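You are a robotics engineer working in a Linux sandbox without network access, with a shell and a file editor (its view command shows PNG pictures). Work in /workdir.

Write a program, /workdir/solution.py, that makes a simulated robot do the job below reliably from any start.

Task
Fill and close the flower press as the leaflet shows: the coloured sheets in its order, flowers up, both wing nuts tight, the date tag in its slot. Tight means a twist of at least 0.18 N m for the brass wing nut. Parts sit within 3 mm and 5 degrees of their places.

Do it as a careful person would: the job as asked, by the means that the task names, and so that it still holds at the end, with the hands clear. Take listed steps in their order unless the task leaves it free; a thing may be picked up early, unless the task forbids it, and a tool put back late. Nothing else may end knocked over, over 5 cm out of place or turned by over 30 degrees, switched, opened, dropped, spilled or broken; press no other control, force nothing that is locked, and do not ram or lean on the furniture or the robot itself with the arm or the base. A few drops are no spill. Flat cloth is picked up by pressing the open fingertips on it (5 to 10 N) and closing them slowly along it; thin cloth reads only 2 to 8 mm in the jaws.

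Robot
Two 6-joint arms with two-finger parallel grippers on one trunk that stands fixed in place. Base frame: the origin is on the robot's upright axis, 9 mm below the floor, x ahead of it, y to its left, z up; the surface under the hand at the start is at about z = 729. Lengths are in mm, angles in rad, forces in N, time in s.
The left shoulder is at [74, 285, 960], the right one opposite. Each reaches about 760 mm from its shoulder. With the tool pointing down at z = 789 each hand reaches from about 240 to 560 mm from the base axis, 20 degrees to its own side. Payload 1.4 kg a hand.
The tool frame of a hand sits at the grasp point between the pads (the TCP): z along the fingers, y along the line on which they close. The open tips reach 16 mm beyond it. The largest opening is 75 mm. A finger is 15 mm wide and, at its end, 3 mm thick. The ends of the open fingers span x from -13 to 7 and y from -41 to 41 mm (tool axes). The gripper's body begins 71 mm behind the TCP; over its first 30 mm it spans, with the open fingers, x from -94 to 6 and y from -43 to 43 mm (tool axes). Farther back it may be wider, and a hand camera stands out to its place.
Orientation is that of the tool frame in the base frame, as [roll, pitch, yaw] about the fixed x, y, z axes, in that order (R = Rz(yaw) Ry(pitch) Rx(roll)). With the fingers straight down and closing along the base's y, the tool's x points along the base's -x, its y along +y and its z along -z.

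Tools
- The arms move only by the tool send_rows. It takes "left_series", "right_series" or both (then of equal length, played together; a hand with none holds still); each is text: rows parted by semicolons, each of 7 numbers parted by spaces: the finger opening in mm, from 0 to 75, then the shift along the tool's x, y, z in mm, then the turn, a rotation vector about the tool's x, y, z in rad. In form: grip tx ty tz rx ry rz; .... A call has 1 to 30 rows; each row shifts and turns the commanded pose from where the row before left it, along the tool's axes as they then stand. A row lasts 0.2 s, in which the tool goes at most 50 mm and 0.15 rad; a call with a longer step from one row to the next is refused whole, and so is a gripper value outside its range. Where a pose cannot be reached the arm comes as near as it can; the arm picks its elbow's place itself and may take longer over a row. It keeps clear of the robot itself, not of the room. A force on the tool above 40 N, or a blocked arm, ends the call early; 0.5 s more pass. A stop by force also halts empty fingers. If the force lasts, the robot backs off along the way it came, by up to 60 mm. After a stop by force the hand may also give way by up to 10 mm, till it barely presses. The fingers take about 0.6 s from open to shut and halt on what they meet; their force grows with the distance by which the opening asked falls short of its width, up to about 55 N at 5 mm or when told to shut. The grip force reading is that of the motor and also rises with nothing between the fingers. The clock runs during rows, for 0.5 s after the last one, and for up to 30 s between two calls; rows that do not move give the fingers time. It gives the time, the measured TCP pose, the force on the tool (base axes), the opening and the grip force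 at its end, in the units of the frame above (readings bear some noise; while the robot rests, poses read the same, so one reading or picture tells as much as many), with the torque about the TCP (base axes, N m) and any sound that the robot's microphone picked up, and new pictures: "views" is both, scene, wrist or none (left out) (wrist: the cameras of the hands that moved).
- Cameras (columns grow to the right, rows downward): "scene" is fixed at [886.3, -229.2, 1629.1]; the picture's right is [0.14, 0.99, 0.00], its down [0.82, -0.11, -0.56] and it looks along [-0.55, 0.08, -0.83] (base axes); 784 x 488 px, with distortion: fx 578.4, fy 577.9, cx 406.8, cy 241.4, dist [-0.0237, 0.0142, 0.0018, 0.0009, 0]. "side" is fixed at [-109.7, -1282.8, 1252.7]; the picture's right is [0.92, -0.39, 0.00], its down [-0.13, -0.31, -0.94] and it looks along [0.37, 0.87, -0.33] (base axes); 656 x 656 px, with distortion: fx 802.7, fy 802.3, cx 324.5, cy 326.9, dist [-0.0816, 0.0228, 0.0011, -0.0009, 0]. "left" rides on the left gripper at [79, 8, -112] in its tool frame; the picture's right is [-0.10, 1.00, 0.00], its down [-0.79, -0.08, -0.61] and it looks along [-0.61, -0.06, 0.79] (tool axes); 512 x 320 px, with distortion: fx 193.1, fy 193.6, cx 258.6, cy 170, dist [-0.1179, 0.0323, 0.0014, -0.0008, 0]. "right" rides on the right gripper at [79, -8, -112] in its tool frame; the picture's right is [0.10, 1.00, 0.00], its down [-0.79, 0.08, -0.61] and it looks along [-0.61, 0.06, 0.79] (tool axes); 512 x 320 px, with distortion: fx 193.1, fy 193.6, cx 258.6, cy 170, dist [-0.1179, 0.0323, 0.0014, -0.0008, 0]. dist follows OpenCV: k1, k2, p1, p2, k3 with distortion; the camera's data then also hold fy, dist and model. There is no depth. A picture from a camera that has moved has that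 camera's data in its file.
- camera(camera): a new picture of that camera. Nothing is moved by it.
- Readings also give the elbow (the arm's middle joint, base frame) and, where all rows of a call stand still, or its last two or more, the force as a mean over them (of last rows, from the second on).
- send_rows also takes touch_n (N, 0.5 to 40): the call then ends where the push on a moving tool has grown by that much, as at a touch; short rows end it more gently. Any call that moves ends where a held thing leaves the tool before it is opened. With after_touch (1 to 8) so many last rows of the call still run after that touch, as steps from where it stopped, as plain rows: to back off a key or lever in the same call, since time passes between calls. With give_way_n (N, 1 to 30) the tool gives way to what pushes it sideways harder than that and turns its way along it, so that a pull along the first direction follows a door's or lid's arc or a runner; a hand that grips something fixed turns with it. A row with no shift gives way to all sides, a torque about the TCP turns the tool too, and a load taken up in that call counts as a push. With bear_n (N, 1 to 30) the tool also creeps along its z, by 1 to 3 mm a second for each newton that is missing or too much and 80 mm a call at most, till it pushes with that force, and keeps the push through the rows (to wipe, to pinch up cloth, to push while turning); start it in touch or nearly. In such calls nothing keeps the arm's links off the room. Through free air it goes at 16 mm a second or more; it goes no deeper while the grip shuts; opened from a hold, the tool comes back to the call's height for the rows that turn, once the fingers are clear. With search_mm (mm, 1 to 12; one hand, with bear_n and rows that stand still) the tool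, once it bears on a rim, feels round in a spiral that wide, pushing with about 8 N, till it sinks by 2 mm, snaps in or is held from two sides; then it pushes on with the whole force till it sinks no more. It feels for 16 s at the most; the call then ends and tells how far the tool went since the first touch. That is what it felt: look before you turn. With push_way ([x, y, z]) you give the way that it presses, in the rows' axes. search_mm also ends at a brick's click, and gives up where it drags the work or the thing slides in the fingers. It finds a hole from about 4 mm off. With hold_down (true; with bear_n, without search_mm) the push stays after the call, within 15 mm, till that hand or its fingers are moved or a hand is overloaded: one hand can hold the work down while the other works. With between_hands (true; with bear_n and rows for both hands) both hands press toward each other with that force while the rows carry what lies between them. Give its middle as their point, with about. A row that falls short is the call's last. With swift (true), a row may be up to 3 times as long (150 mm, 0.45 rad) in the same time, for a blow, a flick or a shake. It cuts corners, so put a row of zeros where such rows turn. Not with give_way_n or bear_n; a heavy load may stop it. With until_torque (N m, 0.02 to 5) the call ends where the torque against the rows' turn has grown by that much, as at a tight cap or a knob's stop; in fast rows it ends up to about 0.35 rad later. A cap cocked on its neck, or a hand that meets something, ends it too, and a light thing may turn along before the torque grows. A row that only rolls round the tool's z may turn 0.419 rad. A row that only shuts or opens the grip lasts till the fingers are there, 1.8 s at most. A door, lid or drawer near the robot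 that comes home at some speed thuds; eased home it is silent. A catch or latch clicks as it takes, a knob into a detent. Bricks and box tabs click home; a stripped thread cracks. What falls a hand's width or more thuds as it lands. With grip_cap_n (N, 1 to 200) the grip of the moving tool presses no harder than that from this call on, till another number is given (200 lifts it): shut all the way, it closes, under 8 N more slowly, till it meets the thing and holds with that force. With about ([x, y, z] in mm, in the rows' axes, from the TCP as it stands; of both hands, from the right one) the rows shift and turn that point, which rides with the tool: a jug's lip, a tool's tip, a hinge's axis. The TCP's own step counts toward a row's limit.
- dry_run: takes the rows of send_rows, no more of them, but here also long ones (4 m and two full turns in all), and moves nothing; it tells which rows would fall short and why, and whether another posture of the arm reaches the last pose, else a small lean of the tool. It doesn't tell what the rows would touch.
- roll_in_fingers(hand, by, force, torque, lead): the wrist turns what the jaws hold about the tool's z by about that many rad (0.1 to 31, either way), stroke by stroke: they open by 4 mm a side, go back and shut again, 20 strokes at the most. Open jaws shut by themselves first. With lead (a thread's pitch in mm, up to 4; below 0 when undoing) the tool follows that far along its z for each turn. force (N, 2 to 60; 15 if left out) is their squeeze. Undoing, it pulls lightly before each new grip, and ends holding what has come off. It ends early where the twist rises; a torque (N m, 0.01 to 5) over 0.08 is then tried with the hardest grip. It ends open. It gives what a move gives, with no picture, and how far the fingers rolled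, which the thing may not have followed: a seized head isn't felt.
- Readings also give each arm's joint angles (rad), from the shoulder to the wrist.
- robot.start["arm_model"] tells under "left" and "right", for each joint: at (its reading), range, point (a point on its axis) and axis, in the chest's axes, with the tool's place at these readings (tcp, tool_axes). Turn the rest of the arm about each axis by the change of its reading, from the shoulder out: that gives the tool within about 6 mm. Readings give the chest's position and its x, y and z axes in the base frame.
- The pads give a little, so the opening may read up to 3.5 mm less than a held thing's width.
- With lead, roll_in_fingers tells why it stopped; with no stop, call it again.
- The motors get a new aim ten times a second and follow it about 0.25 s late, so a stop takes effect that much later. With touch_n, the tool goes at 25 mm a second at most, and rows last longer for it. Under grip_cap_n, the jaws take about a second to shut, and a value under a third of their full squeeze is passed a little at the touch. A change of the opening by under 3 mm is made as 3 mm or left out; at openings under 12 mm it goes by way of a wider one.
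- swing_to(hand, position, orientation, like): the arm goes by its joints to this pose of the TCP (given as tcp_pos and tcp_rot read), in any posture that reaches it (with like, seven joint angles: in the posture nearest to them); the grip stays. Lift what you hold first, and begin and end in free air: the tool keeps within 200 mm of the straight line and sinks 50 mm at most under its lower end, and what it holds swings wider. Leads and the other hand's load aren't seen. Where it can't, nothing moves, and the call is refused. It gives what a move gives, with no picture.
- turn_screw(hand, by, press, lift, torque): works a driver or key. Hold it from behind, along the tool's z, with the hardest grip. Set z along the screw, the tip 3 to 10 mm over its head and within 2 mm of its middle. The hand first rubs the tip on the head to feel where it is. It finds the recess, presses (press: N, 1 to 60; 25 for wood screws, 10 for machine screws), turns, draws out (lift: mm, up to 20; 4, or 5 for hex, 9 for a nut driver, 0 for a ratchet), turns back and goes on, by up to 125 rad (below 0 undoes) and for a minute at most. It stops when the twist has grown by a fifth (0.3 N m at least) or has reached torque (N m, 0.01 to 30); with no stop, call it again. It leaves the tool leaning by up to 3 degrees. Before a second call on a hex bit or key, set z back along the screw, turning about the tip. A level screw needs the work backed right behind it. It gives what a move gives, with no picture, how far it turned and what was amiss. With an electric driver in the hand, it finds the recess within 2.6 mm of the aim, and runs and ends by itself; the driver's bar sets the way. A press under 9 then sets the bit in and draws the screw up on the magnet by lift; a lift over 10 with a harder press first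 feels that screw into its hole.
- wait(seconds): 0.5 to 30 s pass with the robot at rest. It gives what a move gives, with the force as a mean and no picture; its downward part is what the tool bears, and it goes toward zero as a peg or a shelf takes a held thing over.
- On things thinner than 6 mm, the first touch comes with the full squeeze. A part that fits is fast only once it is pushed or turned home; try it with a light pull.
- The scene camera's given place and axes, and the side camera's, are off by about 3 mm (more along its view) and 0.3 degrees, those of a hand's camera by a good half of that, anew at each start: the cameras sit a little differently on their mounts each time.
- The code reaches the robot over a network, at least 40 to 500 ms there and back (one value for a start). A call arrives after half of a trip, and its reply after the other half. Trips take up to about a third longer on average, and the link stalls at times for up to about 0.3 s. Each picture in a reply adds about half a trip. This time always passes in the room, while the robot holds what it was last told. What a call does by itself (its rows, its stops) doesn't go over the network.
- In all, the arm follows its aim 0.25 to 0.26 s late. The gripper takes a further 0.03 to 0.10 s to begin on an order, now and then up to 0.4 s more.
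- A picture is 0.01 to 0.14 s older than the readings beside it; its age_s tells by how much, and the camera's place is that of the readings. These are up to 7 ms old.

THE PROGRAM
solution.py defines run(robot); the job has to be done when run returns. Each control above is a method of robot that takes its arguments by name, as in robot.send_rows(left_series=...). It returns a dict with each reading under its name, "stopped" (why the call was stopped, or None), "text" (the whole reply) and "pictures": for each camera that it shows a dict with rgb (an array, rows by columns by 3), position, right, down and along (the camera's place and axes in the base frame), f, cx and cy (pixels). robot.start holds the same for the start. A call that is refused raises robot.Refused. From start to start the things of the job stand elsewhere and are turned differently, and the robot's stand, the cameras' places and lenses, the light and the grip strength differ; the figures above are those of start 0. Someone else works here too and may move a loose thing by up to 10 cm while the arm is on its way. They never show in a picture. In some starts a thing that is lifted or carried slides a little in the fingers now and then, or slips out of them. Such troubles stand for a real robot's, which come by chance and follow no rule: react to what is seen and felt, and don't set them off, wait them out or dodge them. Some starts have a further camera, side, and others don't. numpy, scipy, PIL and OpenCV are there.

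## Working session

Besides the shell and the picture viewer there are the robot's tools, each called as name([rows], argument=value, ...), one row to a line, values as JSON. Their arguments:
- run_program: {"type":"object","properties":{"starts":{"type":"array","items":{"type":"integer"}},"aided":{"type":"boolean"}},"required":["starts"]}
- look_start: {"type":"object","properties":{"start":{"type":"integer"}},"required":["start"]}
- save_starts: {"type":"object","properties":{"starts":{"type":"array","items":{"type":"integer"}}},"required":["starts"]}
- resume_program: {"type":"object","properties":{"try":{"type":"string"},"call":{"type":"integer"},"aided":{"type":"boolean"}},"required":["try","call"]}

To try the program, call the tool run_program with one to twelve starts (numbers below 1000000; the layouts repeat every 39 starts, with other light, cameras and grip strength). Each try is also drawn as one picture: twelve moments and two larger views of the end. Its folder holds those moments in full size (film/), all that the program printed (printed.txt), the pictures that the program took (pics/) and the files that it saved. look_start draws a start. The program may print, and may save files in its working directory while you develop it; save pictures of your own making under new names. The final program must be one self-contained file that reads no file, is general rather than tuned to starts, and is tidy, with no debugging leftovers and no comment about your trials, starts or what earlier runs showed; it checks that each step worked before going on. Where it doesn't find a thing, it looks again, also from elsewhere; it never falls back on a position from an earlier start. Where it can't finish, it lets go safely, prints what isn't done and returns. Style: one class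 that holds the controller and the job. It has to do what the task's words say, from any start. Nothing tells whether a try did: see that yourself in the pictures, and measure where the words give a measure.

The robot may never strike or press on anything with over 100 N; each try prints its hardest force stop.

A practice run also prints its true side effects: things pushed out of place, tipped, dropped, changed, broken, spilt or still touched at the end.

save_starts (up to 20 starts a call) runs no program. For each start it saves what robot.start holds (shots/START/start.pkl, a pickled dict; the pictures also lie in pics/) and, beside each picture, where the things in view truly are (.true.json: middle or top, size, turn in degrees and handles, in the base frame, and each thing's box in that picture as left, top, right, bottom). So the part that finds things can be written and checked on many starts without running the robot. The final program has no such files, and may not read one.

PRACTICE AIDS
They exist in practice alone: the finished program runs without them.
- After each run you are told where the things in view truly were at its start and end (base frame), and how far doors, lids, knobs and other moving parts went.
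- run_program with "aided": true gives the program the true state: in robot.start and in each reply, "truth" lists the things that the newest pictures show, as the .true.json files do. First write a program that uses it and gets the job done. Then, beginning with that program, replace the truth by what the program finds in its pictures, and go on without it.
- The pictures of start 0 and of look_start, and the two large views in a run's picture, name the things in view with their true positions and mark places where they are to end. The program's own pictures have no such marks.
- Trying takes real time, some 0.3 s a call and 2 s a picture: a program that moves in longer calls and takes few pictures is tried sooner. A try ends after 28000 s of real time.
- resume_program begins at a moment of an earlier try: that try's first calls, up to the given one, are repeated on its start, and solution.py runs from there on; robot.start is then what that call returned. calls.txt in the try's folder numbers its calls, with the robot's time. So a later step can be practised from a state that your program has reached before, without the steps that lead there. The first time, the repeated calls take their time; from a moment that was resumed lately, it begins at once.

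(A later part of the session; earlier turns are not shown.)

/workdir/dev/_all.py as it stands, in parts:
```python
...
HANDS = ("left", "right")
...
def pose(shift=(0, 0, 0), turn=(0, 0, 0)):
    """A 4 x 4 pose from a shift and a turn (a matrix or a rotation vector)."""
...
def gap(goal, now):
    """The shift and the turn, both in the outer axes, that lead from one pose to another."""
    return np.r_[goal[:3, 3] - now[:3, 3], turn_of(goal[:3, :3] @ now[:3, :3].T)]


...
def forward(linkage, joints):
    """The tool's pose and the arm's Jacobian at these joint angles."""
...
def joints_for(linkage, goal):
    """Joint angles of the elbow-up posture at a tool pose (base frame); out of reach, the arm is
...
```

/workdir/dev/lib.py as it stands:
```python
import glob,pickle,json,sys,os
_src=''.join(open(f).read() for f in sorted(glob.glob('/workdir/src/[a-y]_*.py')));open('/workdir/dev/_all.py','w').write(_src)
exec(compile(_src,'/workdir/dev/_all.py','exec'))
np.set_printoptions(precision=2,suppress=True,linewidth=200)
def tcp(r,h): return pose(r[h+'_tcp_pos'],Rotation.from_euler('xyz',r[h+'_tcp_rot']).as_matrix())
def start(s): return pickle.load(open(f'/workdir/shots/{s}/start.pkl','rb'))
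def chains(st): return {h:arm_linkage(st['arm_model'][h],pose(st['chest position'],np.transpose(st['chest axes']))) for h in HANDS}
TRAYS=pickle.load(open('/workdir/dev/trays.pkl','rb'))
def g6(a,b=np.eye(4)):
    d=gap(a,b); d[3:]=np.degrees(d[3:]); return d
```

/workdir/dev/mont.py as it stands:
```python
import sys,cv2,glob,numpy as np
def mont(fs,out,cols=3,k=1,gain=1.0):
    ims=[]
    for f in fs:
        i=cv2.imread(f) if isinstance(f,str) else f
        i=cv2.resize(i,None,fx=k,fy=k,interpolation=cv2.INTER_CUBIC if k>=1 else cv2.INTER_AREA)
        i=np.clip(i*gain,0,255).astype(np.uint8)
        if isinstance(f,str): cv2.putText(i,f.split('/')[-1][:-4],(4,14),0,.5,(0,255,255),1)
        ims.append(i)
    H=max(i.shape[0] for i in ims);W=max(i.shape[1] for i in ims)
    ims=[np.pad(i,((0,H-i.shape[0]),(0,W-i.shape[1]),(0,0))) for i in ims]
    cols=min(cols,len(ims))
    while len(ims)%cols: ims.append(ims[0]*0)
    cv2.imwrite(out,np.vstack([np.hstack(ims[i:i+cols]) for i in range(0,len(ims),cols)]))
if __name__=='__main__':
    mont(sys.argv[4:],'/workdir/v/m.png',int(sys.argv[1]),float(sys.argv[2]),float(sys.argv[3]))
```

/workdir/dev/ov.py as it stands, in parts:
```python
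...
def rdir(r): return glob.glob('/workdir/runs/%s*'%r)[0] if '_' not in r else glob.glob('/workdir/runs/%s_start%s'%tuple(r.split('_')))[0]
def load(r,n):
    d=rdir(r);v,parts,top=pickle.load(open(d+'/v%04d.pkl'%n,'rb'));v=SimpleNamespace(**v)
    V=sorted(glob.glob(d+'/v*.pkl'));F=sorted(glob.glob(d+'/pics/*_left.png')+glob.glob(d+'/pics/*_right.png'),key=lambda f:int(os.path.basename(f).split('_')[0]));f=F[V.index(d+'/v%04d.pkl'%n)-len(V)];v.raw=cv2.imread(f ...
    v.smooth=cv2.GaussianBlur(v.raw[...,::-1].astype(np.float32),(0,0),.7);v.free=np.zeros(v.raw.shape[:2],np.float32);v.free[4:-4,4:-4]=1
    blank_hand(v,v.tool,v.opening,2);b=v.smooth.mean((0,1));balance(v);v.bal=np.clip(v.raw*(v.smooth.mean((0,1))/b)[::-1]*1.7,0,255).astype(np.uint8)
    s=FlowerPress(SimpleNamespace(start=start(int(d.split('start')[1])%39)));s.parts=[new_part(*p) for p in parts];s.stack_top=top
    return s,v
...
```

```bash
cd /workdir && awk '$1>=241 && $1<=320' runs/024_start49/dbg.txt | grep -v "refitW\|traces" | cut -c1-150 | head -90
```

```text
241 t516  look r [1.4 1.3 59.9 -89.8 0.0 0.1] n205 1.00 inn [0.2 -0.7 -1.2] o65.7 F [0.8 0.6 -1.6] tz-0.05
241 t516    refit blue sheet [0.5 0.2 30.1 0.2 0.2 0.0] n101 0.96 step [0.6 0.2 0.5 0.2 0.2 0.0]
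241 t516    refit blue sheet [0.5 0.2 29.6 0.0 -0.0 0.0] n101 0.96 step [0.5 0.2 0.0 0.0 -0.0 -0.0]
241 t516 seated True [0.5 0.2 29.6 0.0 -0.0 0.0]
241 t516 ===== spacer
241 t516 approach right spacer [83.2 -0.8 31.4 23.4 30.0 -0.0] 0 [-16   0   0]
243 t524  look r [83.3 0.3 62.3 23.4 30.1 -0.4] n340 0.96 inn [0.7 -0.3 0.5] o0.0 F [-0.7 0.5 1.5] tz-0.05
243 t524    refit spacer [85.0 0.1 10.0 -0.0 -0.0 -0.0] n70 0.98 step [-0.1 0.1 -0.0 -0.0 -0.0 -0.1]
245 t526  look r [83.5 -0.4 43.6 23.0 30.2 0.1] n294 0.90 inn [0.4 0.2 0.2] o0.0 F [-0.5 0.2 1.8] tz-0.08
245 t526    refit spacer [84.9 0.2 10.0 -0.0 -0.0 0.0] n65 0.96 step [-0.1 0.1 -0.0 -0.0 -0.0 0.0]
245 t526   shift [0.0 0.0 -15.2]
246 t528   shift [-16.0 0.0 0.0]
247 t530   shift [0.0 0.0 25.0]
248 t532 ===== spacer
248 t532 find spacer
250 t536  look r [43.3 -15.1 89.3 30.1 24.7 -0.1] n310 0.91 inn [0.1 0.0 0.2] o75.0 F [1.4 0.5 1.4] tz-0.05
252 t541  look r [45.8 14.0 90.7 -29.9 24.9 -0.1] n323 0.86 inn [0.1 -0.1 0.1] o75.0 F [-1.7 0.1 1.4] tz-0.05
252 t541    refit spacer [99.9 -1.1 -3.7 0.1 -0.0 0.0] n77 0.65 step [-0.9 -0.7 2.9 0.1 -0.0 -1.4]
252 t541    refit spacer [98.8 -1.0 -2.7 0.1 -0.1 -0.0] n77 0.65 step [-1.2 0.1 1.0 -0.0 -0.1 -0.0]
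252 t541    refit spacer [98.7 -1.0 -2.7 0.1 -0.2 -0.0] n77 0.65 step [-0.0 0.0 0.0 0.0 -0.0 0.0]
252 t541    refit spacer [96.3 2.4 -2.6 -8.8 0.1 179.7] n94 0.77 step [-0.0 -0.0 0.0 0.0 0.0 0.0]
252 t541    refit spacer [83.8 0.1 10.2 -0.0 -0.5 -0.0] n117 0.99 step [0.1 0.0 -0.1 -0.0 0.0 -0.0]
252 t541    refit spacer [83.8 0.1 10.2 -0.7 0.1 180.0] n117 0.99 step [0.1 0.0 -0.1 -0.0 0.0 -0.0]
252 t541    refit spacer [83.8 0.1 10.2 -0.0 -0.5 -0.0] n116 0.98 step [0.1 0.0 -0.1 -0.0 0.0 -0.0]
252 t541    refit spacer [83.8 0.1 10.2 -0.7 0.0 180.0] n117 0.99 step [0.1 0.0 -0.1 -0.0 0.0 -0.0]
252 t541    refit spacer [84.6 0.1 9.4 0.0 -0.4 0.0] n117 0.99 step [-6.7 -1.4 6.6 0.0 -0.4 0.3]
252 t541    refit spacer [84.4 0.1 9.6 -0.0 -0.5 -0.0] n117 0.99 step [-0.2 -0.0 0.2 -0.0 -0.1 -0.1]
252 t541    refit spacer [83.8 0.1 10.2 -0.0 -0.5 -0.0] n117 0.99 step [0.1 0.0 -0.1 -0.0 -0.0 -0.0]
252 t541    refit spacer [83.8 0.1 10.2 -0.7 0.0 180.0] n116 0.98 step [0.1 0.0 -0.1 -0.0 0.0 -0.0]
252 t541    refit spacer [96.5 -1.0 -2.8 0.3 -5.6 0.2] n94 0.77 step [-0.0 0.0 0.0 -0.0 0.0 -0.0]
252 t541    refit spacer [95.2 2.2 -1.5 0.0 -5.1 -0.1] n94 0.78 step [-0.0 0.0 0.0 -0.0 0.0 -0.0]
252 t541    refit spacer [83.8 0.1 10.2 -0.7 0.0 180.0] n117 0.99 step [0.1 0.0 -0.1 -0.0 0.0 -0.0]
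252 t541    refit spacer [84.1 0.1 9.9 -0.0 -0.0 -0.0] n116 0.98 step [0.3 0.0 -0.0 -0.0 -0.0 0.0]
252 t541 recognise True spacer [84.1 0.1 9.9 -0.0 -0.0 -0.0] tilt 0
252 t541 approach right spacer [82.4 -0.7 31.3 23.3 30.0 0.0] 0 [-12   0   0]
254 t547  look r [81.8 -0.5 57.6 23.2 29.8 0.3] n335 0.94 inn [0.2 0.2 -0.0] o0.0 F [-6.9 -2.1 0.5] tz-0.03
254 t547    refit spacer [84.1 0.6 9.9 -0.0 -0.0 0.0] n71 0.99 step [-0.1 0.5 -0.0 -0.0 -0.0 0.0]
256 t550  look r [83.0 0.8 45.3 23.2 30.0 0.2] n304 0.91 inn [0.4 -0.2 0.1] o0.0 F [-3.2 -1.2 1.9] tz-0.06
256 t550    refit spacer [84.0 0.6 9.9 -0.0 -0.0 0.0] n65 0.95 step [-0.1 0.0 -0.0 -0.0 -0.0 0.0]
258 t552  look r [83.5 0.2 44.6 23.4 30.1 0.0] n301 0.90 inn [0.1 0.3 0.3] o0.0 F [0.0 0.2 1.5] tz-0.01
258 t552    refit spacer [84.0 0.6 9.9 -0.0 -0.0 0.0] n65 0.95 step [-0.0 0.0 -0.0 -0.0 -0.0 -0.0]
258 t552   shift [0.0 0.0 -16.3]
259 t554   shift [-12.0 0.0 0.0]
260 t556   shift [0.0 0.0 25.0]
261 t558 ===== spacer
261 t558 find spacer
263 t565  look r [70.2 -45.5 80.1 -89.9 -24.4 0.4] n225 0.85 inn [-0.1 0.6 -0.2] o75.0 F [-6.9 -0.4 0.8] tz-0.01
265 t571  look r [43.4 0.6 93.0 0.3 25.6 -0.7] n311 0.88 inn [0.4 -0.2 0.5] o75.0 F [0.5 0.5 0.6] tz-0.02
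265 t571    refit spacer [84.4 0.8 9.7 -0.1 -0.3 0.0] n177 1.00 step [-2.1 0.7 3.4 -0.1 -0.3 1.4]
265 t571    refit spacer [84.4 0.8 9.7 -0.1 -0.3 0.0] n178 1.00 step [-0.0 0.0 0.0 -0.0 -0.0 -0.0]
265 t571    refit spacer [84.3 0.8 9.9 -0.1 -0.3 0.0] n178 1.00 step [0.2 0.0 -0.3 -0.0 0.0 -0.0]
265 t571    refit spacer [84.3 0.8 9.9 0.5 -0.2 -180.0] n178 1.00 step [0.2 0.0 -0.3 -0.0 0.1 -0.0]
265 t571    refit spacer [84.3 0.8 9.9 -0.1 -0.3 0.0] n178 1.00 step [0.2 0.0 -0.3 -0.0 0.1 -0.0]
265 t571    refit spacer [84.3 0.8 9.9 -0.1 -0.3 0.0] n178 1.00 step [0.2 0.0 -0.3 -0.0 0.1 -0.0]
265 t571    refit spacer [84.3 10.4 10.1 -0.3 -0.1 -180.0] n128 0.78 step [0.2 0.1 -0.2 0.0 0.3 0.0]
265 t571    refit spacer [84.3 0.8 9.9 0.5 -0.2 -180.0] n178 1.00 step [0.2 0.0 -0.3 -0.0 0.1 -0.0]
265 t571    refit spacer [84.4 0.8 9.7 -0.1 -0.3 0.0] n178 1.00 step [-1.0 -0.4 3.3 -0.1 -0.3 -0.6]
265 t571    refit spacer [84.4 0.9 9.7 -0.1 -0.3 0.0] n178 1.00 step [-0.0 0.0 0.0 -0.0 -0.0 -0.0]
265 t571    refit spacer [84.3 0.8 9.9 -0.1 -0.3 0.0] n178 1.00 step [0.2 0.0 -0.3 -0.0 0.0 -0.0]
265 t571    refit spacer [84.3 0.8 9.9 -0.1 -0.3 0.0] n178 1.00 step [0.2 0.0 -0.3 -0.0 0.1 -0.0]
265 t571    refit spacer [84.3 0.8 9.9 0.5 -0.2 -180.0] n178 1.00 step [0.2 0.0 -0.3 -0.0 0.1 -0.0]
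265 t571    refit spacer [84.3 0.8 9.9 0.5 -0.2 -180.0] n178 1.00 step [0.2 0.0 -0.3 -0.0 0.1 -0.0]
265 t571    refit spacer [84.3 0.8 9.9 -0.1 -0.3 0.0] n178 1.00 step [0.2 0.0 -0.3 -0.0 0.1 -0.0]
265 t571    refit spacer [84.3 0.8 9.9 -0.1 -0.3 0.0] n178 1.00 step [0.2 0.0 -0.3 -0.0 0.1 -0.0]
265 t571    refit spacer [84.3 0.7 10.0 -0.0 -0.0 0.0] n178 1.00 step [-0.0 -0.1 -0.0 -0.0 -0.0 0.0]
265 t571 recognise True spacer [84.3 0.7 10.0 -0.0 -0.0 0.0] tilt 0
265 t571 approach right spacer [82.5 -0.0 31.3 23.4 30.0 -0.0] 0 [-12   0   0]
267 t576  look r [84.1 0.3 59.1 23.1 29.9 0.3] n332 0.95 inn [0.5 -0.1 0.4] o0.0 F [-1.0 -0.5 1.2] tz-0.06
267 t576    refit spacer [84.2 0.9 10.0 -0.0 -0.0 0.0] n70 0.98 step [-0.1 0.2 -0.0 -0.0 -0.0 0.0]
269 t579  look r [82.1 0.2 43.7 23.4 29.6 0.0] n308 0.92 inn [0.1 -0.2 -0.0] o0.0 F [-2.9 -1.2 1.8] tz-0.02
269 t579    refit spacer [84.1 1.0 10.0 -0.0 -0.0 0.0] n65 0.97 step [-0.1 0.1 -0.0 -0.0 -0.0 -0.0]
269 t579   shift [0.0 0.0 -15.4]
270 t581   shift [-12.0 0.0 0.0]
271 t583   shift [0.0 0.0 25.0]
272 t585 ===== spacer
272 t585 find spacer
274 t589  look r [43.0 0.8 90.9 0.2 24.9 -0.5] n312 0.87 inn [0.2 -0.9 0.5] o74.8 F [-1.8 -1.4 1.2] tz-0.02
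276 t595  look r [72.2 -46.6 80.1 -89.9 -24.1 0.1] n213 0.84 inn [0.2 0.3 -0.1] o74.8 F [-5.6 -0.2 1.4] tz-0.02
276 t595    refit spacer [84.4 0.9 9.7 -0.1 -0.3 0.1] n170 0.97 step [-1.0 -0.3 4.3 -0.1 -0.3 1.6]
276 t595    refit spacer [84.4 0.9 9.7 -0.1 -0.4 0.1] n170 0.97 step [-0.0 -0.0 -0.0 -0.0 -0.1 -0.0]
276 t595    refit spacer [84.4 0.9 9.9 -0.1 -0.4 0.1] n171 0.97 step [0.2 0.0 -0.3 0.0 0.1 -0.0]
276 t595    refit spacer [84.4 0.9 9.9 0.5 -0.2 -179.9] n171 0.97 step [0.2 0.0 -0.2 0.0 0.1 -0.0]
276 t595    refit spacer [84.4 0.9 9.9 -0.1 -0.3 0.1] n171 0.97 step [0.2 0.0 -0.3 0.0 0.1 -0.0]
276 t595    refit spacer [84.4 0.9 9.9 0.5 -0.2 -179.9] n171 0.97 step [0.2 0.0 -0.2 0.0 0.1 -0.0]
276 t595    refit spacer [84.4 0.9 9.9 -0.1 -0.3 0.1] n171 0.97 step [0.2 0.0 -0.2 0.0 0.1 -0.0]
276 t595    refit spacer [84.4 0.9 9.9 0.5 -0.2 -179.9] n171 0.97 step [0.2 0.0 -0.2 0.0 0.2 -0.0]
276 t595    refit spacer [84.4 1.0 9.7 -0.1 -0.3 0.1] n170 0.97 step [-0.9 -2.1 2.7 -0.1 -0.3 0.1]
276 t595    refit spacer [84.4 0.9 9.7 -0.1 -0.4 0.1] n170 0.97 step [-0.0 -0.0 -0.0 -0.0 -0.1 0.0]
276 t595    refit spacer [84.4 0.9 9.9 -0.1 -0.4 0.1] n171 0.97 step [0.2 0.0 -0.3 0.0 0.1 -0.0]
276 t595    refit spacer [84.4 0.9 9.9 -0.1 -0.3 0.1] n171 0.97 step [0.2 0.0 -0.2 -0.0 0.1 -0.0]
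```

```bash
cd /workdir && cat > dev/d.sh <<'E'
#!/bin/bash
# d.sh RUN_START from to [extra grep -v pattern]: compact log
d=/workdir/runs/${1/_/_start}
awk -v a=$2 -v b=$3 '$1>=a && $1<=b' $d/dbg.txt | grep -v "${4:-refit\|traces}" | sed -E 's/ t[0-9]+ +/ /; s/ inn \[[^]]*\]//; s/ tz-?[0-9.]+//; s/ step \[.*//; s/-0\.0/0/g; s/\.0\b//g' | cut -c1-130
E
chmod +x dev/d.sh; dev/d.sh 024_49 386 440 | head -50; echo; dev/d.sh 024_58 217 250
```

```text
386 ===== spacer
386 find spacer
388 look r [70.7 -44.5 79.9 -89.9 -24.4 0.5] n227 0.85 o75 F [-7.3 -0.1 1.3]
390 look r [40.2 4.1 91.7 -0.1 25.6 -0.6] n314 0.90 o75 F [1 1.1 1.4]
390 recognise True spacer [84.3 -20.1 10 0 0 7] tilt 0
390 approach right spacer [82.6 -19.9 22.8 -83 0 -9] 66 
392 look r [83.5 -19.5 50.7 -82.7 0.6 -9.2] n270 0.99 o65.9 F [-2 -0.9 1.3]
394 look r [82.9 -20.1 35.1 -83 0.2 -8.7] n260 0.99 o65.9 F [-3.3 -0.5 1.5]
394 shift [0 0 -12.3]
396 grip 0 51.4 7.5
397 look r [82.1 -20.1 20.3 -83 -0.1 -8.6] n145 0.99 o51.4 F [6.8 2.6 2.2]
397 shift [0 0 20]
399 look r [81.5 -20.3 33.2 -83 -0.1 -8.5] n160 0.97 o51.4 F [-0.3 -0.7 -3.3]
399 insert [-1.7 0.4 87.2 -90 0 -9]
401 look r [0 0.8 99.9 -89.8 0 -8.8] n174 1.00 o51.4 F [-0.5 0.3 1.3]
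403 look r [-0.3 -0.1 87.1 -89.8 0 -9.1] n173 1.00 o51.4 F [0.7 0.2 2]
405 look r [-1.5 0.2 87 -89.8 -0.2 -9.1] n176 1.00 o51.4 F [0.1 -0.3 1.8]
405 shift [0 0 -10.7]
407 look r [-1.4 0.1 76.6 -89.8 -0.2 -9.1] n173 1.00 o51.4 F [-0.1 0.7 1.6]
407 shift [0 0 -23.7]
408 pre-open [-1.3 0 52.3 -89.8 -0.3 -9.1] F [-1.5 -0.1 1.6] T [02  0.01 03]
409 grip 66 66.4 0
409 shift [0 0 20]
411 look r [-5.7 -0.4 65.4 -89.9 -0.1 -9.7] n185 0.91 o66.4 F [1.7 0.8 -1.4]
411 seated False [-0.1 0 41.8 0.3 -0.2 0.1]
411 ===== spacer
411 find spacer
413 look r [3 -8.4 127.4 -89.6 0.3 0.5] n303 0.83 o75 F [0.2 0.8 1.3]
415 look r [-14.7 -24.9 121.7 59.9 24.8 -0.3] n242 0.77 o75 F [-0.9 -1.2 1.6]
420 look r [-131 -134.8 118.3 -29.8 0.5 -0.1] n200 0.76 o75 F [-0.6 0.1 1.2]
422 look r [-159.9 -162.6 112.8 59.8 24.6 -0.4] n189 0.78 o75 F [-0.2 1.5 2.2]
424 look r [-131.2 -274.7 121.2 -29.8 0.2 -0.2] n239 0.86 o75 F [0.1 0.7 1.6]
426 look r [-141.2 -307.6 112.9 90.3 24.6 -0.4] n324 0.97 o75 F [-2.2 1.4 1.5]
429 look l [-134.9 138.9 117.8 59.3 0.3 0.4] n216 0.82 o74.6 F [-0.9 0.3 1.5]
432 look r [86.5 -52.8 76.5 29.2 45.9 -0.1] n236 0.82 o75 F [-0.2 0.2 2]
434 look r [85.9 2.9 74.9 -28.8 44.8 -0.2] n243 0.82 o75 F [-5.1 -2.7 1.4]
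437 look r [74.1 -182.1 96.5 119.2 -0.8 -0.2] n297 0.93 o75 F [1 0.4 1.2]
439 look r [49.6 -189.2 90.8 0.1 24.6 -0.1] n301 0.89 o75 F [-0.7 0.2 2.2]

217 look r [-0.6 -0.9 60.2 90.4 -0.1 -0.3] n203 1.00 o65.7 F [4.9 1.9 -2]
217 seated True [-0.3 0 29.6 0 0 -0.1]
217 ===== spacer
217 approach right spacer [85 1.3 21 -90 0 0] 66 
220 look r [85.2 1.7 48.5 -90.3 0.1 -0.3] n276 0.99 o65.7 F [-2.3 0 1.5]
222 look r [86 1.5 33.2 -90 0 0.1] n269 0.98 o65.7 F [-2.8 -0.4 2.6]
222 shift [0 0 -12.2]
224 grip 0 51.7 10.5
225 look r [88.3 2 19.9 -89.8 -0.2 -0.3] n154 0.98 o51.7 F [1.8 0.8 1.7]
225 shift [0 0 20]
227 look r [86.1 1.5 33.5 -89.8 0 0.3] n163 0.97 o51.7 F [6.4 1.7 -1.2]
227 insert [0 1.3 85.3 -90 0 0]
228 !! insert the right arm didn't finish a move (stopped in row 8 (right hand): the held thing left the tool; the commanded pose 
228 !! advance the right arm didn't finish a move (stopped in row 8 (right hand): the held thing left the tool; the commanded pose
228 ===== spacer
228 find spacer
230 look r [8.4 8.8 127.2 59.3 0 0.2] n344 0.94 o74.9 F [1.2 0.3 1]
232 look r [2.2 -12.2 124.3 -90.1 0.2 0.2] n319 0.94 o74.9 F [2.2 0.7 1]
234 look r [55.6 11.4 94.6 -90.1 0 -0.1] n258 0.90 o74.9 F [-4.3 -0.9 1.5]
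237 look r [50.7 29.2 93.5 119.8 0 0.4] n299 0.93 o74.9 F [-1.5 0.2 1.2]
237 recognise True spacer [49.8 -1.8 10 0 0 -0.2] tilt 0
237 !! advance no hand can take the spacer as it lies
237 ===== spacer
237 find spacer
239 look r [44.3 6.2 92.3 120.1 0.3 -0.2] n318 0.93 o74.9 F [1.9 1.5 1.1]
242 look r [54.2 -9.7 94.9 -60.4 0 0] n356 0.94 o74.9 F [-6.9 -1.3 -0.3]
242 recognise True spacer [49.9 -1.5 17.8 0.1 20.9 -0.4] tilt 21
244 look r [25.4 -16.4 90.8 29.7 24.7 0.2] n377 0.95 o74.9 F [-0.8 0.3 2]
244 recognise True spacer [49.6 -1.5 21 0.3 23.5 -0.1] tilt 24
244 !! advance no hand can take the spacer as it lies
244 ===== spacer
244 find spacer
246 look r [52.2 -10.8 93.7 -89.9 -0.3 -0.3] n268 0.87 o74.9 F [-1.8 -0.5 1.9]
249 look r [46.6 8 93.4 119.7 0.1 0.2] n314 0.92 o74.9 F [0 0.1 1.4]
249 recognise True spacer [49.6 -1.5 20.3 0.1 20.5 -0.1] tilt 20
```

```bash
cd /workdir/dev && python3 ov.py 024_49 407 411 413 415 && cp ../v/m.png ../v/a.png && python3 ov.py 024_58 227 230 237 244 && cp ../v/m.png ../v/b.png; cd ..; dev/d.sh 024_49 407 415 XXX | head -30 | cut -c1-100;  dev/d.sh 024_49 342 386 "refit\|traces\|look\|shift\|find\|===" 
```

```text
407 look r [-1.4 0.1 76.6 -89.8 -0.2 -9.1] n173 1.00 o51.4 F [-0.1 0.7 1.6]
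407 refit spacer [-0.2 0 66.1 0.2 -0.2 0.1] n67 0.92
407 refitW spacer [-0.3 0.3 66.2 0.2 -0.3 0.1] n69 0.93
407 shift [0 0 -23.7]
408 pre-open [-1.3 0 52.3 -89.8 -0.3 -9.1] F [-1.5 -0.1 1.6] T [02  0.01 03]
409 grip 66 66.4 0
409 shift [0 0 20]
411 look r [-5.7 -0.4 65.4 -89.9 -0.1 -9.7] n185 0.91 o66.4 F [1.7 0.8 -1.4]
411 refit spacer [-3.9 -0.5 31.2 0.4 -0.7 0] n94 0.95
411 seated False [-0.1 0 41.8 0.3 -0.2 0.1]
411 ===== spacer
411 find spacer
413 look r [3 -8.4 127.4 -89.6 0.3 0.5] n303 0.83 o75 F [0.2 0.8 1.3]
415 look r [-14.7 -24.9 121.7 59.9 24.8 -0.3] n242 0.77 o75 F [-0.9 -1.2 1.6]
415 traces
415 traces
346 recognise True spacer [81.9 2.3 9.9 0 0 0.3] tilt 0
346 approach right spacer [80.1 1.6 31.3 23.6 30 0] 0 [-12   0   0]
357 recognise True spacer [81.8 2.8 9.9 0 0 0.3] tilt 0
357 approach right spacer [80 2 31.3 23.7 30 0] 0 [-12   0   0]
368 recognise True spacer [81.6 2.6 10 0 0 0.3] tilt 0
368 approach right spacer [79.9 1.8 31.3 23.7 30 0] 0 [-12   0   0]
379 recognise True spacer [82 3.2 9.9 0 0 0.4] tilt 0
379 approach right spacer [80.2 2.5 31.3 23.7 30 0] 0 [-12   0   0]
```

View /workdir/v/a.png

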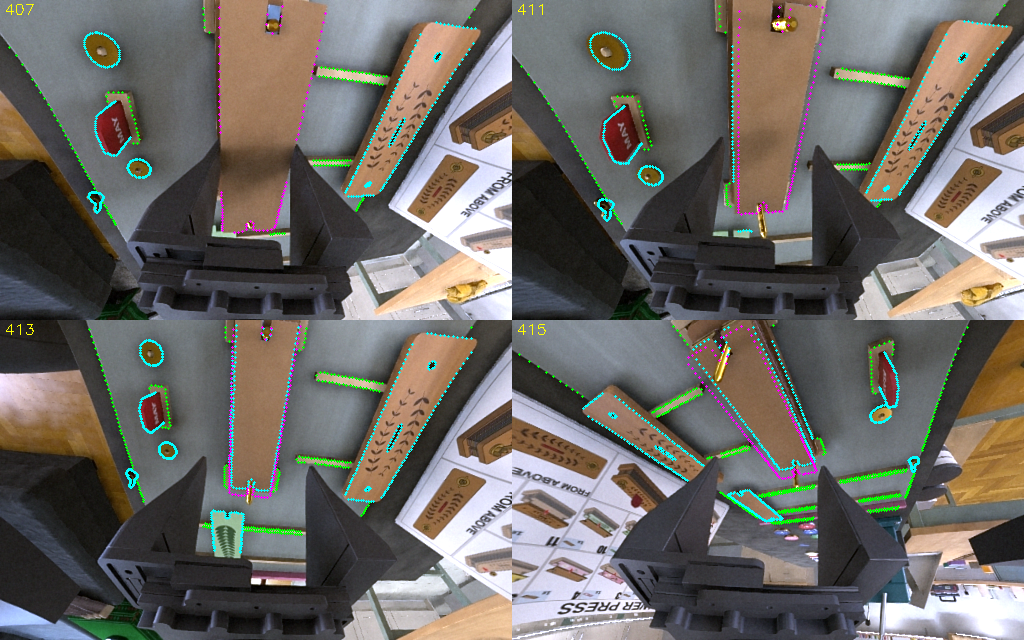

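View /workdir/v/b.png

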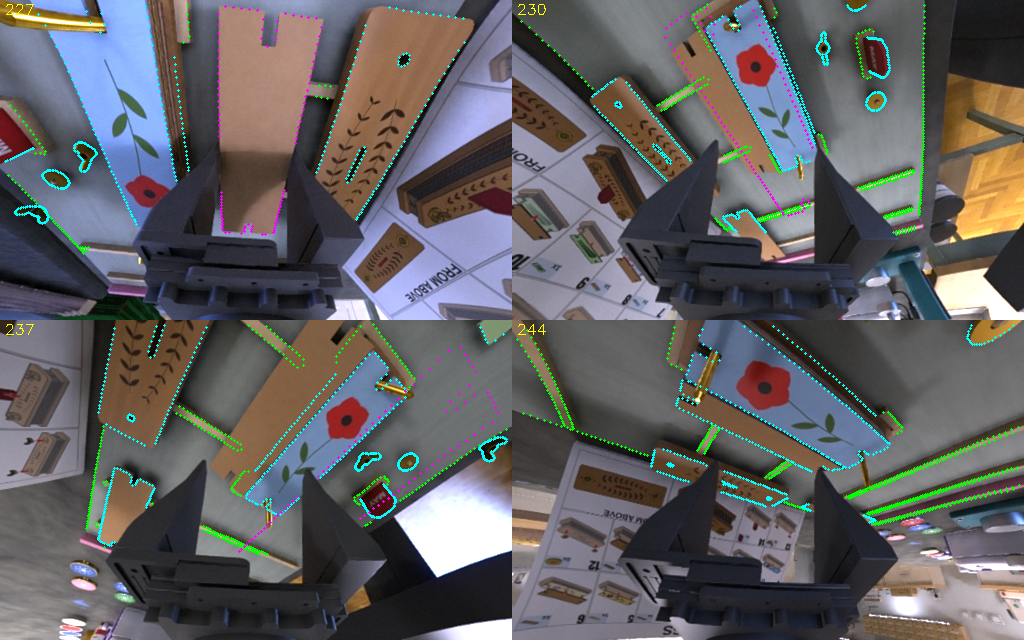

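```bash
cd /workdir; for d in runs/01[4-9]* runs/02*; do [ -f $d/dbg.txt ] && echo "$(basename $d) parts $(grep -c 'grip 0 ' $d/dbg.txt) $(awk '/=====/{p=$4 $5} /!! .*left the tool/ && $4=="advance" {printf "%s@%s ", p,$1}' $d/dbg.txt) $(grep -c 'STOP.*left the' $d/printed.txt)"; done; dev/d.sh 024_55 256 358 | cut -c1-100
```

```text
014_start46 parts 1  0
015_start46 parts 13  1
016_start39 parts 15  0
016_start44 parts 0  0
016_start45 parts 0  0
016_start46 parts 5  1
017_start39 parts 35  0
018_start39 parts 1  0
019_start44 parts 22  0
019_start45 parts 0  0
019_start46 parts 14  0
019_start47 parts 17  0
020_start40 parts 0  0
020_start42 parts 0  0
020_start43 parts 0  0
020_start45 parts 0  0
020_start47 parts 0  0
020_start48 parts 0  0
021_start40 parts 2  0
021_start43 parts 6  0
021_start45 parts 2  0
021_start47 parts 0  0
021_start48 parts 2  0
021_start72 parts 0  0
023_start40 parts 5  0
023_start45 parts 5  0
023_start47 parts 6  0
023_start48 parts 9  0
023_start69 parts 6  0
023_start72 parts 11  0
024_start49 parts 7  0
024_start50 parts 66 bluesheet@166  1
024_start55 parts 13 greensheet@318  2
024_start58 parts 7 spacer@228  1
256 look l [0.4 30 63.6 89.5 -11.9 -0.2] n199 1.00 o65.5 F [2 -1.4 -1.8]
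256 seated True [-0.7 0.1 31.4 0 0 0]
256 ===== green sheet
256 approach right green sheet [-33 -275.8 21.4 -90 -12 0] 66 
259 look r [-28.9 -268.5 54.2 -89.8 -12.3 -0.7] n337 1.00 o65.5 F [0.6 -0.4 1.8]
261 look r [-30.8 -275.3 31.6 -90.2 -12.5 0] n283 0.99 o65.5 F [-0.2 0.4 1.5]
263 look r [-32.4 -275.5 30.3 -90.3 -12.3 0.1] n279 0.99 o65.5 F [-2.2 0.8 1.6]
263 shift [0 0 -9]
265 grip 0 51.8 6.3
266 look r [-30.9 -276.1 19.8 -90.2 -12.4 -0.2] n180 0.99 o51.8 F [-4.5 0.8 2.3]
266 shift [0 0 20]
268 look r [-33.2 -276 34.1 -90.3 -12.5 0.3] n186 0.98 o51.8 F [0.8 -0.3 -3]
268 insert [0 -30.7 85.7 -90 -12 0]
270 look r [3.4 -37.2 97.3 -90.8 -12.7 -0.4] n199 1.00 o51.8 F [0.1 0 1.3]
272 look r [1.8 -29.1 84.8 -90.5 -12 0.3] n200 1.00 o51.8 F [0.5 -0.5 1.5]
274 look r [1 -29.9 82.1 -90.5 -11.9 0.3] n197 1.00 o51.8 F [0.9 0.5 1.8]
276 look r [0.7 -30.3 81.1 -90.4 -11.8 0.3] n199 1.00 o51.8 F [3 1.3 0.2]
278 look r [3.2 -29.3 84.5 -90.6 -11.9 -0.1] n201 1.00 o51.8 F [-1.8 0.2 0.7]
280 look r [3 -29.8 84.2 -90.5 -11.9 -0.1] n200 1.00 o51.8 F [0.2 0.2 0.9]
282 look r [1.2 -29.9 83.5 -90.4 -11.9 -0.1] n196 1.00 o51.8 F [0.1 0.5 1.4]
284 look r [1.9 -30.1 84.4 -90.5 -11.9 0] n196 1.00 o51.8 F [-3.4 -0.6 1.5]
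286 look r [2.7 -29.3 84.1 -90.4 -12 0] n200 1.00 o51.8 F [-2.1 -0.6 1.3]
288 look r [1.7 -29 83.5 -90.5 -12 0.1] n197 1.00 o51.8 F [-0.3 0.9 1.9]
290 look r [1.2 -30.5 82.7 -90.6 -11.9 0.3] n198 1.00 o51.8 F [0.9 0.1 0.9]
292 look r [1.4 -30.1 82.5 -90.4 -11.9 0.1] n198 1.00 o51.8 F [0.7 0.6 1.7]
294 look r [0.6 -29.9 81.3 -90.6 -12 0.4] n199 1.00 o51.8 F [1.9 1.4 0.4]
294 shift [0 0 -6.5]
296 look r [0.8 -29.8 78.4 -90.4 -12.3 0.3] n198 1.00 o51.8 F [-1.1 -0.7 2.4]
296 shift [0 0 20]
298 look r [2.3 -29.2 89.2 -90.4 -12.3 0.2] n197 1.00 o51.8 F [-0.1 0.3 -2.4]
298 !! insert the green sheet doesn't go in
298 !! advance the green sheet doesn't go in
300 look r [-29.4 -268.7 48.9 -90.1 -11.5 -0.1] n220 0.98 o51.8 F [-0.4 0.3 0.6]
301 ===== green sheet
301 find green sheet
303 look r [-31 -256.5 93 -90.7 0 -0.1] n249 0.90 o74.8 F [-0.2 -0.2 1.8]
306 look r [-31.2 -238 91.3 89.9 -0.3 0] n243 0.89 o74.8 F [2.8 1.3 0.8]
306 recognise True green sheet [-30.6 -238.1 10 0 0 -0.2] tilt 0
306 approach right green sheet [-30.7 -242 22.4 89.8 24 0] 66 
308 look r [-29.5 -242.3 50 89.7 23.5 -0.4] n295 0.97 o65.8 F [-1.2 0.3 2.1]
310 look r [-29.3 -241.5 32.6 89.9 24.3 -0.1] n276 0.98 o65.8 F [-0.3 -0.7 2.4]
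312 look r [-29.6 -241.5 31.5 89.7 24.3 0.1] n274 0.97 o65.8 F [-0.8 0.5 1.6]
312 shift [0 0 -9]
314 grip 0 51.8 5.2
315 look r [-28.4 -241.6 22.6 89.9 24.3 0.3] n178 0.94 o51.8 F [1.1 0.8 0.9]
315 shift [0 0 20]
317 look r [-30 -241.8 35.8 89.9 24.4 -0.1] n198 0.97 o51.8 F [3.3 0.5 -2.5]
317 insert [0 -3.8 86.8 90 24 0]
318 !! insert the right arm didn't finish a move (stopped in row 6 (right hand): the held thing left
318 !! advance the right arm didn't finish a move (stopped in row 6 (right hand): the held thing lef
318 ===== green sheet
318 find green sheet
320 look r [-17.9 -183.8 103.3 59.3 -0.2 0] n222 0.89 o75 F [-3 -0.9 1]
322 look r [-18 -200.7 102 -90.1 -0.2 -0.2] n201 0.89 o75 F [-1 -0.1 1.1]
322 recognise True green sheet [-21.7 -238.2 10 0 0 0.3] tilt 0
322 approach right green sheet [-21.7 -242 22.4 90.3 24 0] 66 
325 look r [-20.8 -241.9 49.8 90.5 23.3 -0.1] n297 0.99 o66.1 F [-0.6 -1.1 2.6]
327 look r [-21.4 -241.3 32 90 24.1 -0.1] n277 0.98 o66.1 F [0.7 0.6 1.8]
327 shift [0 0 -9.6]
329 grip 0 51.5 7.3
330 look r [-20.7 -241.4 22.4 90.2 24.3 0.1] n181 0.97 o51.5 F [0.5 -1.5 1.9]
330 shift [0 0 20]
332 look r [-20.5 -241.6 36.5 90.3 24.2 -0.3] n193 0.94 o51.5 F [0.3 0.1 -1.8]
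332 insert [0 -3.8 86.8 90 24 0]
334 look r [-1.6 -2.2 95.6 89.5 25 -0.7] n181 0.96 o51.5 F [-4.6 -2.7 -0.9]
336 look r [1.1 -3.6 82 89.8 23.8 -0.7] n188 0.95 o51.5 F [7.4 5.1 -0.6]
338 look r [3.1 -1.6 86.6 89.9 24.1 0.3] n185 0.92 o51.5 F [-2 -2 -1.6]
340 look r [-1.3 -2.7 86.8 89.9 23.7 -0.6] n182 0.92 o51.5 F [5.4 4.3 2.4]
342 look r [2.6 -1.4 88.6 89.9 24.1 0.1] n184 0.92 o51.5 F [3 2.9 0.5]
344 look r [1.1 -1.6 85.7 89.8 23.9 -0.3] n181 0.92 o51.5 F [4.7 4.3 0.7]
346 look r [0.5 -2.1 82.2 89.8 23.8 -0.3] n187 0.94 o51.5 F [7 5.1 0]
348 look r [2.2 -1 89.9 89.6 24.1 0.2] n188 0.94 o51.5 F [-2.3 -1.1 0.7]
350 look r [2.3 -1.9 89.1 89.9 23.9 0] n180 0.91 o51.5 F [-7.2 -5.2 0.6]
352 look r [0.8 -2.1 83.7 90 23.6 -0.4] n183 0.93 o51.5 F [5.9 4.7 -0.2]
352 shift [0 0 -5.7]
354 look r [1.8 -2.3 76.2 90 23.6 -0.3] n172 0.93 o51.5 F [4.8 4.1 -0.5]
354 shift [0 0 -21.7]
355 pre-open [0.8 -2.3 54.2 90.1 23.4 -0.4] F [7 5.1 -1.5] T [02  0.03 04]
356 grip 66 66.4 0
356 shift [0 0 20]
358 look r [3.8 -1.7 72.9 90.1 24.2 0.4] n175 0.84 o66.4 F [-0.6 -0.8 -1.9]
358 seated True [1.1 0.2 35.4 0 0 0]
358 ===== spacer
358 approach left spacer [130 245.2 31.4 -4.5 30 0] 0 [-40   0   0]
```

```bash
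cd /workdir/dev; cat t11.py; cat > t_land.py <<'E'
from lib import *
from ov import rdir
def aims(r):
    log=pickle.load(open(rdir(r)+'/log.pkl','rb'));st=log[0][2];L=chains(st);aim={h:tcp(st,h) for h in HANDS}
    for n,(name,kw,rep) in enumerate(log):
        if name!='send_rows' or isinstance(rep,str): continue
        h='left' if 'left_series' in kw else 'right';way=[aim[h]]
        for row in kw[h+'_series'].split(';'):
            v=np.array(row.split(),float);way.append(way[-1]@pose(v[1:4],v[4:]))
        aim[h]=way[-1];rd=tcp(rep,h)
        if rep['stopped'] or 'out of reach' in rep['text'] or 'bear_n' in kw: aim[h]=rd;continue
        yield n,h,L[h],way,rd,rep
if __name__=='__main__':
    a,b=int(sys.argv[2]),int(sys.argv[3])
    for n,h,L,way,rd,rep in aims(sys.argv[1]):
        if a<=n<=b:
            Q=np.array([joints_for(L,w) for w in way]);q=joints_for(L,rd)
            f=lambda v:' '.join('%5.0f'%x for x in v*1000)
            print(n,h[0],len(way)-1,'lag',f(Q[-1]-q),'| last7',f(Q[-1]-Q[max(-7,-len(Q))]),'| mm',np.round(gap(way[-1],rd)[:3],1))
E
python3 t_land.py 024_55 268 296; python3 t_land.py 024_55 333 354
```

```text
from lib import *
from ov import rdir
log=pickle.load(open(rdir(sys.argv[1])+'/log.pkl','rb'));N=int(sys.argv[2])
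st=log[0][2];L=chains(st);aim={h:tcp(st,h) for h in HANDS}
for i,(n,kw,r) in enumerate(log[:N+1]):
    for h in HANDS:
        if h+'_series' in kw:
            for k,row in enumerate(kw[h+'_series'].split(';')):
                v=np.array(row.split(),float);aim[h]=aim[h]@pose(v[1:4],v[4:])
                if i==N: print(k+1,aim[h][:3,3].round(),joints_for(L[h],aim[h]))
            if i>=N-1: print('end',i,g6(tcp(r,h),aim[h]))
            if r['stopped'] or 'out of reach' in r['text']: aim[h]=tcp(r,h)
print(L['left'].limits.T)
269 r 22 lag     0    12   -19    11    -8    -7 | last7   -16     9    23   -33   -20   -30 | mm [ 0.1  1.9 -0.3]
271 r 8 lag     0    11   -15     4    -7    -8 | last7   -16    10    22   -32   -20   -30 | mm [ 0.5  1.9 -0.8]
273 r 8 lag     0     9   -19     7    -7    -9 | last7   -16    10    21   -32   -20   -30 | mm [1.3 2.3 1.4]
275 r 8 lag    -0    10   -28    13    -8    -7 | last7   -16    10    22   -32   -20   -30 | mm [2.1 2.7 2.9]
277 r 8 lag    -1     9   -20    11   -10   -11 | last7   -16    10    22   -32   -20   -30 | mm [0.7 1.9 1.5]
279 r 8 lag    -1     9   -19    11   -11    -9 | last7   -16    10    22   -32   -20   -30 | mm [0.5 1.8 1.2]
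281 r 8 lag    -1    14   -29    15   -11    -7 | last7   -16    10    22   -32   -20   -30 | mm [1.6 2.5 1.6]
283 r 8 lag    -1    14   -26    11   -11    -7 | last7   -16    10    22   -32   -20   -30 | mm [1.5 2.6 0.8]
285 r 8 lag    -0    12   -23    12   -10    -4 | last7   -16    10    22   -32   -20   -30 | mm [0.8 2.1 0.6]
287 r 8 lag    -2    11   -23    13    -9    -8 | last7   -16    10    22   -32   -20   -30 | mm [1.4 1.4 1.1]
289 r 8 lag    -1    13   -30    13    -9    -9 | last7   -16    10    22   -32   -20   -30 | mm [2.3 2.6 2.1]
291 r 8 lag    -1    13   -32    16    -8    -4 | last7   -16    10    22   -32   -20   -30 | mm [2.5 2.5 2.8]
293 r 8 lag    -1    14   -39    20    -7    -8 | last7   -16    10    22   -32   -20   -30 | mm [3.3 2.9 4.2]
295 r 8 lag     0    15   -32    11    -3    -3 | last7     0     4     7   -12     0     0 | mm [3.6 2.8 1.5]
333 r 22 lag    -1     1    -2    -6    -4   -10 | last7   -16    -6    51   -45   -20   -30 | mm [1.7 1.3 0.7]
335 r 8 lag     1    -8     2    -9    -4    -8 | last7   -16    -6    52   -46   -20   -30 | mm [1.8 2.5 4.5]
337 r 8 lag     0    -2   -14     3    -6    -7 | last7   -16    -6    52   -46   -20   -30 | mm [1.6 2.5 5.5]
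339 r 8 lag    -1     5   -16    -6    -6    -9 | last7   -16    -7    53   -46   -20   -30 | mm [3.8 3.1 2.7]
341 r 8 lag    -1    -7    14   -18    -5    -6 | last7   -16    -6    52   -46   -20   -30 | mm [1.4 1.5 0.6]
343 r 8 lag    -1     1    -7    -5    -5    -9 | last7   -16    -6    51   -46   -20   -30 | mm [2.4 1.8 1.9]
345 r 8 lag    -3     6   -29    10    -4   -12 | last7   -16    -6    51   -46   -20   -30 | mm [3.9 1.8 5.4]
347 r 8 lag    -1     2    -6    -4    -7   -13 | last7   -16    -7    53   -47   -20   -30 | mm [1.6 1.7 1.2]
349 r 8 lag    -1     1     2   -10   -10   -10 | last7   -16    -7    53   -47   -20   -30 | mm [ 1.2  2.  -0.3]
351 r 8 lag    -2    -0    -6    -7   -11   -10 | last7   -16    -6    52   -46   -20   -30 | mm [2.5 2.3 2.8]
353 r 8 lag    -1    -7    -0    -6    -9    -7 | last7     0    -2    18   -16     0     0 | mm [1.3 2.2 4.3]
```

```bash
cd /workdir/dev; cat > t_land2.py <<'E'
from t_land import *
a,b=int(sys.argv[2]),int(sys.argv[3]);q0=None
for n,h,L,way,rd,rep in aims(sys.argv[1]):
    if a<=n<=b:
        Q=np.array([joints_for(L,w) for w in way]);q=joints_for(L,rd);qr=np.array(rep[h+'_joint angles'])[L.keep]
        if q0 is None: q0=q;print(q,qr)
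        f=lambda v:' '.join('%4.0f'%x for x in v[1:4]*1000)
        F=np.r_[rep[h+'_contact_force'],np.array(rep[h+'_torque'])*1000];tau=forward(L,q)[1].T@F/1e6*100
        print(n,'aside',f(Q[-7]-q0),'aim',f(Q[-1]-q0),'got',f(q-q0),'read',f(qr-q0),'tau',f(tau), 'dt %.1f'%(rep['t']-(globals().get('tl') or 0)));tl=rep['t']
E
python3 t_land2.py 024_55 268 296; python3 t_land2.py 024_55 333 354;  python3 t_land2.py 024_50 752 770; cat hyst.py | head -30
```

```text
[0.52 0.9  1.13 0.9  1.34 2.  ] [0.52 0.9  1.13 0.9  1.33 2.  ]
269 aside    3  -42   44 aim   12  -19   11 got    0    0    0 read    1   -0    1 tau  -66  -40   -8 dt 576.5
271 aside   40  -66   39 aim   50  -44    7 got   39  -29    3 read   41  -31    4 tau  -77  -47   -9 dt 2.9
273 aside   38  -60   33 aim   48  -39    1 got   40  -19   -6 read   41  -22   -4 tau -105  -83  -32 dt 2.9
275 aside   38  -63   34 aim   48  -41    2 got   37  -13  -11 read   39  -17   -8 tau  -47  -93  -68 dt 2.8
277 aside   37  -67   36 aim   47  -45    4 got   38  -25   -7 read   39  -27   -4 tau  -12   25   34 dt 2.9
279 aside   36  -63   35 aim   46  -41    3 got   37  -22   -8 read   39  -26   -6 tau  -44  -29   -5 dt 2.8
281 aside   36  -61   34 aim   46  -40    2 got   32  -11  -13 read   34  -12  -13 tau  -73  -49  -12 dt 2.9
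283 aside   40  -68   39 aim   49  -46    6 got   36  -21   -4 read   36  -20   -8 tau  -34   48   66 dt 2.9
285 aside   42  -71   40 aim   52  -49    7 got   40  -26   -5 read   41  -26   -6 tau  -42   19   38 dt 2.9
287 aside   40  -67   39 aim   50  -46    6 got   39  -22   -6 read   41  -24   -4 tau  -95  -58  -10 dt 2.9
289 aside   41  -70   40 aim   51  -48    8 got   38  -18   -5 read   39  -22   -4 tau  -50  -44  -17 dt 2.9
291 aside   40  -70   39 aim   50  -48    7 got   38  -17  -10 read   39  -20   -8 tau  -94  -72  -24 dt 2.8
293 aside   41  -73   40 aim   50  -51    8 got   37  -12  -13 read   39  -15  -10 tau  -49  -77  -52 dt 2.9
295 aside   53  -45   -0 aim   58  -38  -12 got   42   -6  -23 read   43   -6  -25 tau -102  -31   19 dt 2.9
[ 0.66  1.1   0.68  1.01  1.16 -0.97] [ 0.66  1.11  0.68  1.01  1.16 -0.98]
333 aside    6  -53   39 aim    1   -2   -6 got    0    0    0 read    3   -6    3 tau  110  152  133 dt 695.6
335 aside   41  -87   43 aim   35  -35   -3 got   42  -36    6 read   43  -39    8 tau  -73 -185 -205 dt 2.9
337 aside   32  -80   38 aim   26  -28   -8 got   28  -14  -11 read   30  -20   -8 tau  127  120   81 dt 2.9
339 aside   36  -87   46 aim   30  -35   -0 got   24  -18    6 read   25  -21    8 tau -200 -221 -164 dt 2.8
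341 aside   36  -84   38 aim   29  -32   -8 got   36  -47   10 read   34  -40    4 tau  -69 -103  -94 dt 2.9
343 aside   37  -82   38 aim   31  -30   -8 got   30  -23   -3 read   34  -32    3 tau -106 -160 -146 dt 2.8
345 aside   34  -78   35 aim   28  -27  -10 got   22    2  -20 read   23   -0  -20 tau -102 -200 -200 dt 2.9
347 aside   36  -89   42 aim   29  -36   -4 got   27  -30   -1 read   27  -32   -1 tau   -6   39   58 dt 2.9
349 aside   43  -95   47 aim   36  -42   -0 got   35  -44   10 read   36  -46   11 tau   75  188  211 dt 2.9
351 aside   42  -87   40 aim   36  -35   -5 got   36  -29    1 read   39  -35    4 tau  -77 -165 -173 dt 2.9
353 aside   34  -23  -16 aim   32   -5  -32 got   39   -5  -26 read   37   -4  -27 tau  -48 -130 -141 dt 2.9
[ 0.96  0.99  0.9   1.21  1.59 -0.72] [ 0.96  0.99  0.9   1.21  1.59 -0.72]
752 aside  -23   37    6 aim  -17   66  -30 got    0    0    0 read    3   -5    2 tau  -40    9   39 dt 1746.5
754 aside   -2   68  -44 aim    7   92  -77 got   25   23  -43 read   29   16  -40 tau -117  -62    4 dt 3.1
756 aside   -4   74  -49 aim    4   98  -82 got   28   19  -38 read   29   16  -38 tau  -95  -34   21 dt 3.1
758 aside   -7   79  -54 aim    1  103  -87 got   25   23  -42 read   26   23  -44 tau -324 -256  -97 dt 3.1
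760 aside   -9   80  -57 aim   -0  104  -90 got   20   33  -51 read   22   28  -49 tau -378 -319 -136 dt 3.0
762 aside   -8   79  -56 aim    0  103  -89 got   22   29  -49 read   24   25  -47 tau -395 -323 -131 dt 3.0
764 aside  -10   81  -58 aim   -1  105  -91 got   25   22  -49 read   27   19  -49 tau  -52    3   39 dt 3.0
766 aside -170  369 -310 aim -158  388 -342 got -141  332 -307 read -142  332 -309 tau -293 -263 -105 dt 3.3
768 aside  -92  227 -178 aim  -82  248 -211 got  -66  188 -181 read  -63  185 -180 tau  -48   13   44 dt 3.1
770 aside  -73  260 -230 aim  -68  266 -242 got  -63  194 -186 read  -62  192 -187 tau -780 -473  -59 dt 3.7
from lib import *
c,q0,D=pickle.load(open(sorted(glob.glob('../runs/*/d.pkl'))[-1],'rb'))
T0,J=forward(c,q0);Ji=inv(J)
cmd=np.array([d[0]-q0 for d in D]);jr=np.array([d[1]-q0 for d in D]);rd=np.array([Ji@gap(d[2],T0) for d in D]);cm=np.array([Ji@gap(d[3],T0) for d in D]);tr=np.array([Ji@gap(d[4],D[0][4]) for d in D]);tr+=(cm-tr).mean(0)
im=np.full((800,1200,3),255,np.uint8)
for j in range(6):
    o=np.array([200+400*(j%3),200+400*(j//3)]);P=lambda a,b:(o+np.c_[a,-b]*1e4).astype(np.int32)
    cv2.polylines(im,[P(np.array([-.019,.019]),np.array([-.019,.019]))],False,(200,200,200))
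    for y,col in((rd,(255,0,0)),(cm,(0,160,0)),(tr,(0,0,255))):
        p=P(cmd[:60,j],y[:60,j]);cv2.polylines(im,[p],False,col,1,cv2.LINE_AA)
        for u in p: cv2.circle(im,tuple(u.tolist()),2,col,-1)
cv2.imwrite('../v/m.png',im)
print((np.c_[cmd[58:,0],rd[58:],cm[58:]]*1000).round(1))
print('---')
for i in range(0,60): print('%5.1f'%(cmd[i,0]*1000),' '.join('%5.1f'%x for x in cm[i]*1000),'|',' '.join('%5.1f'%x for x in np.r_[D[i][5]]))
```

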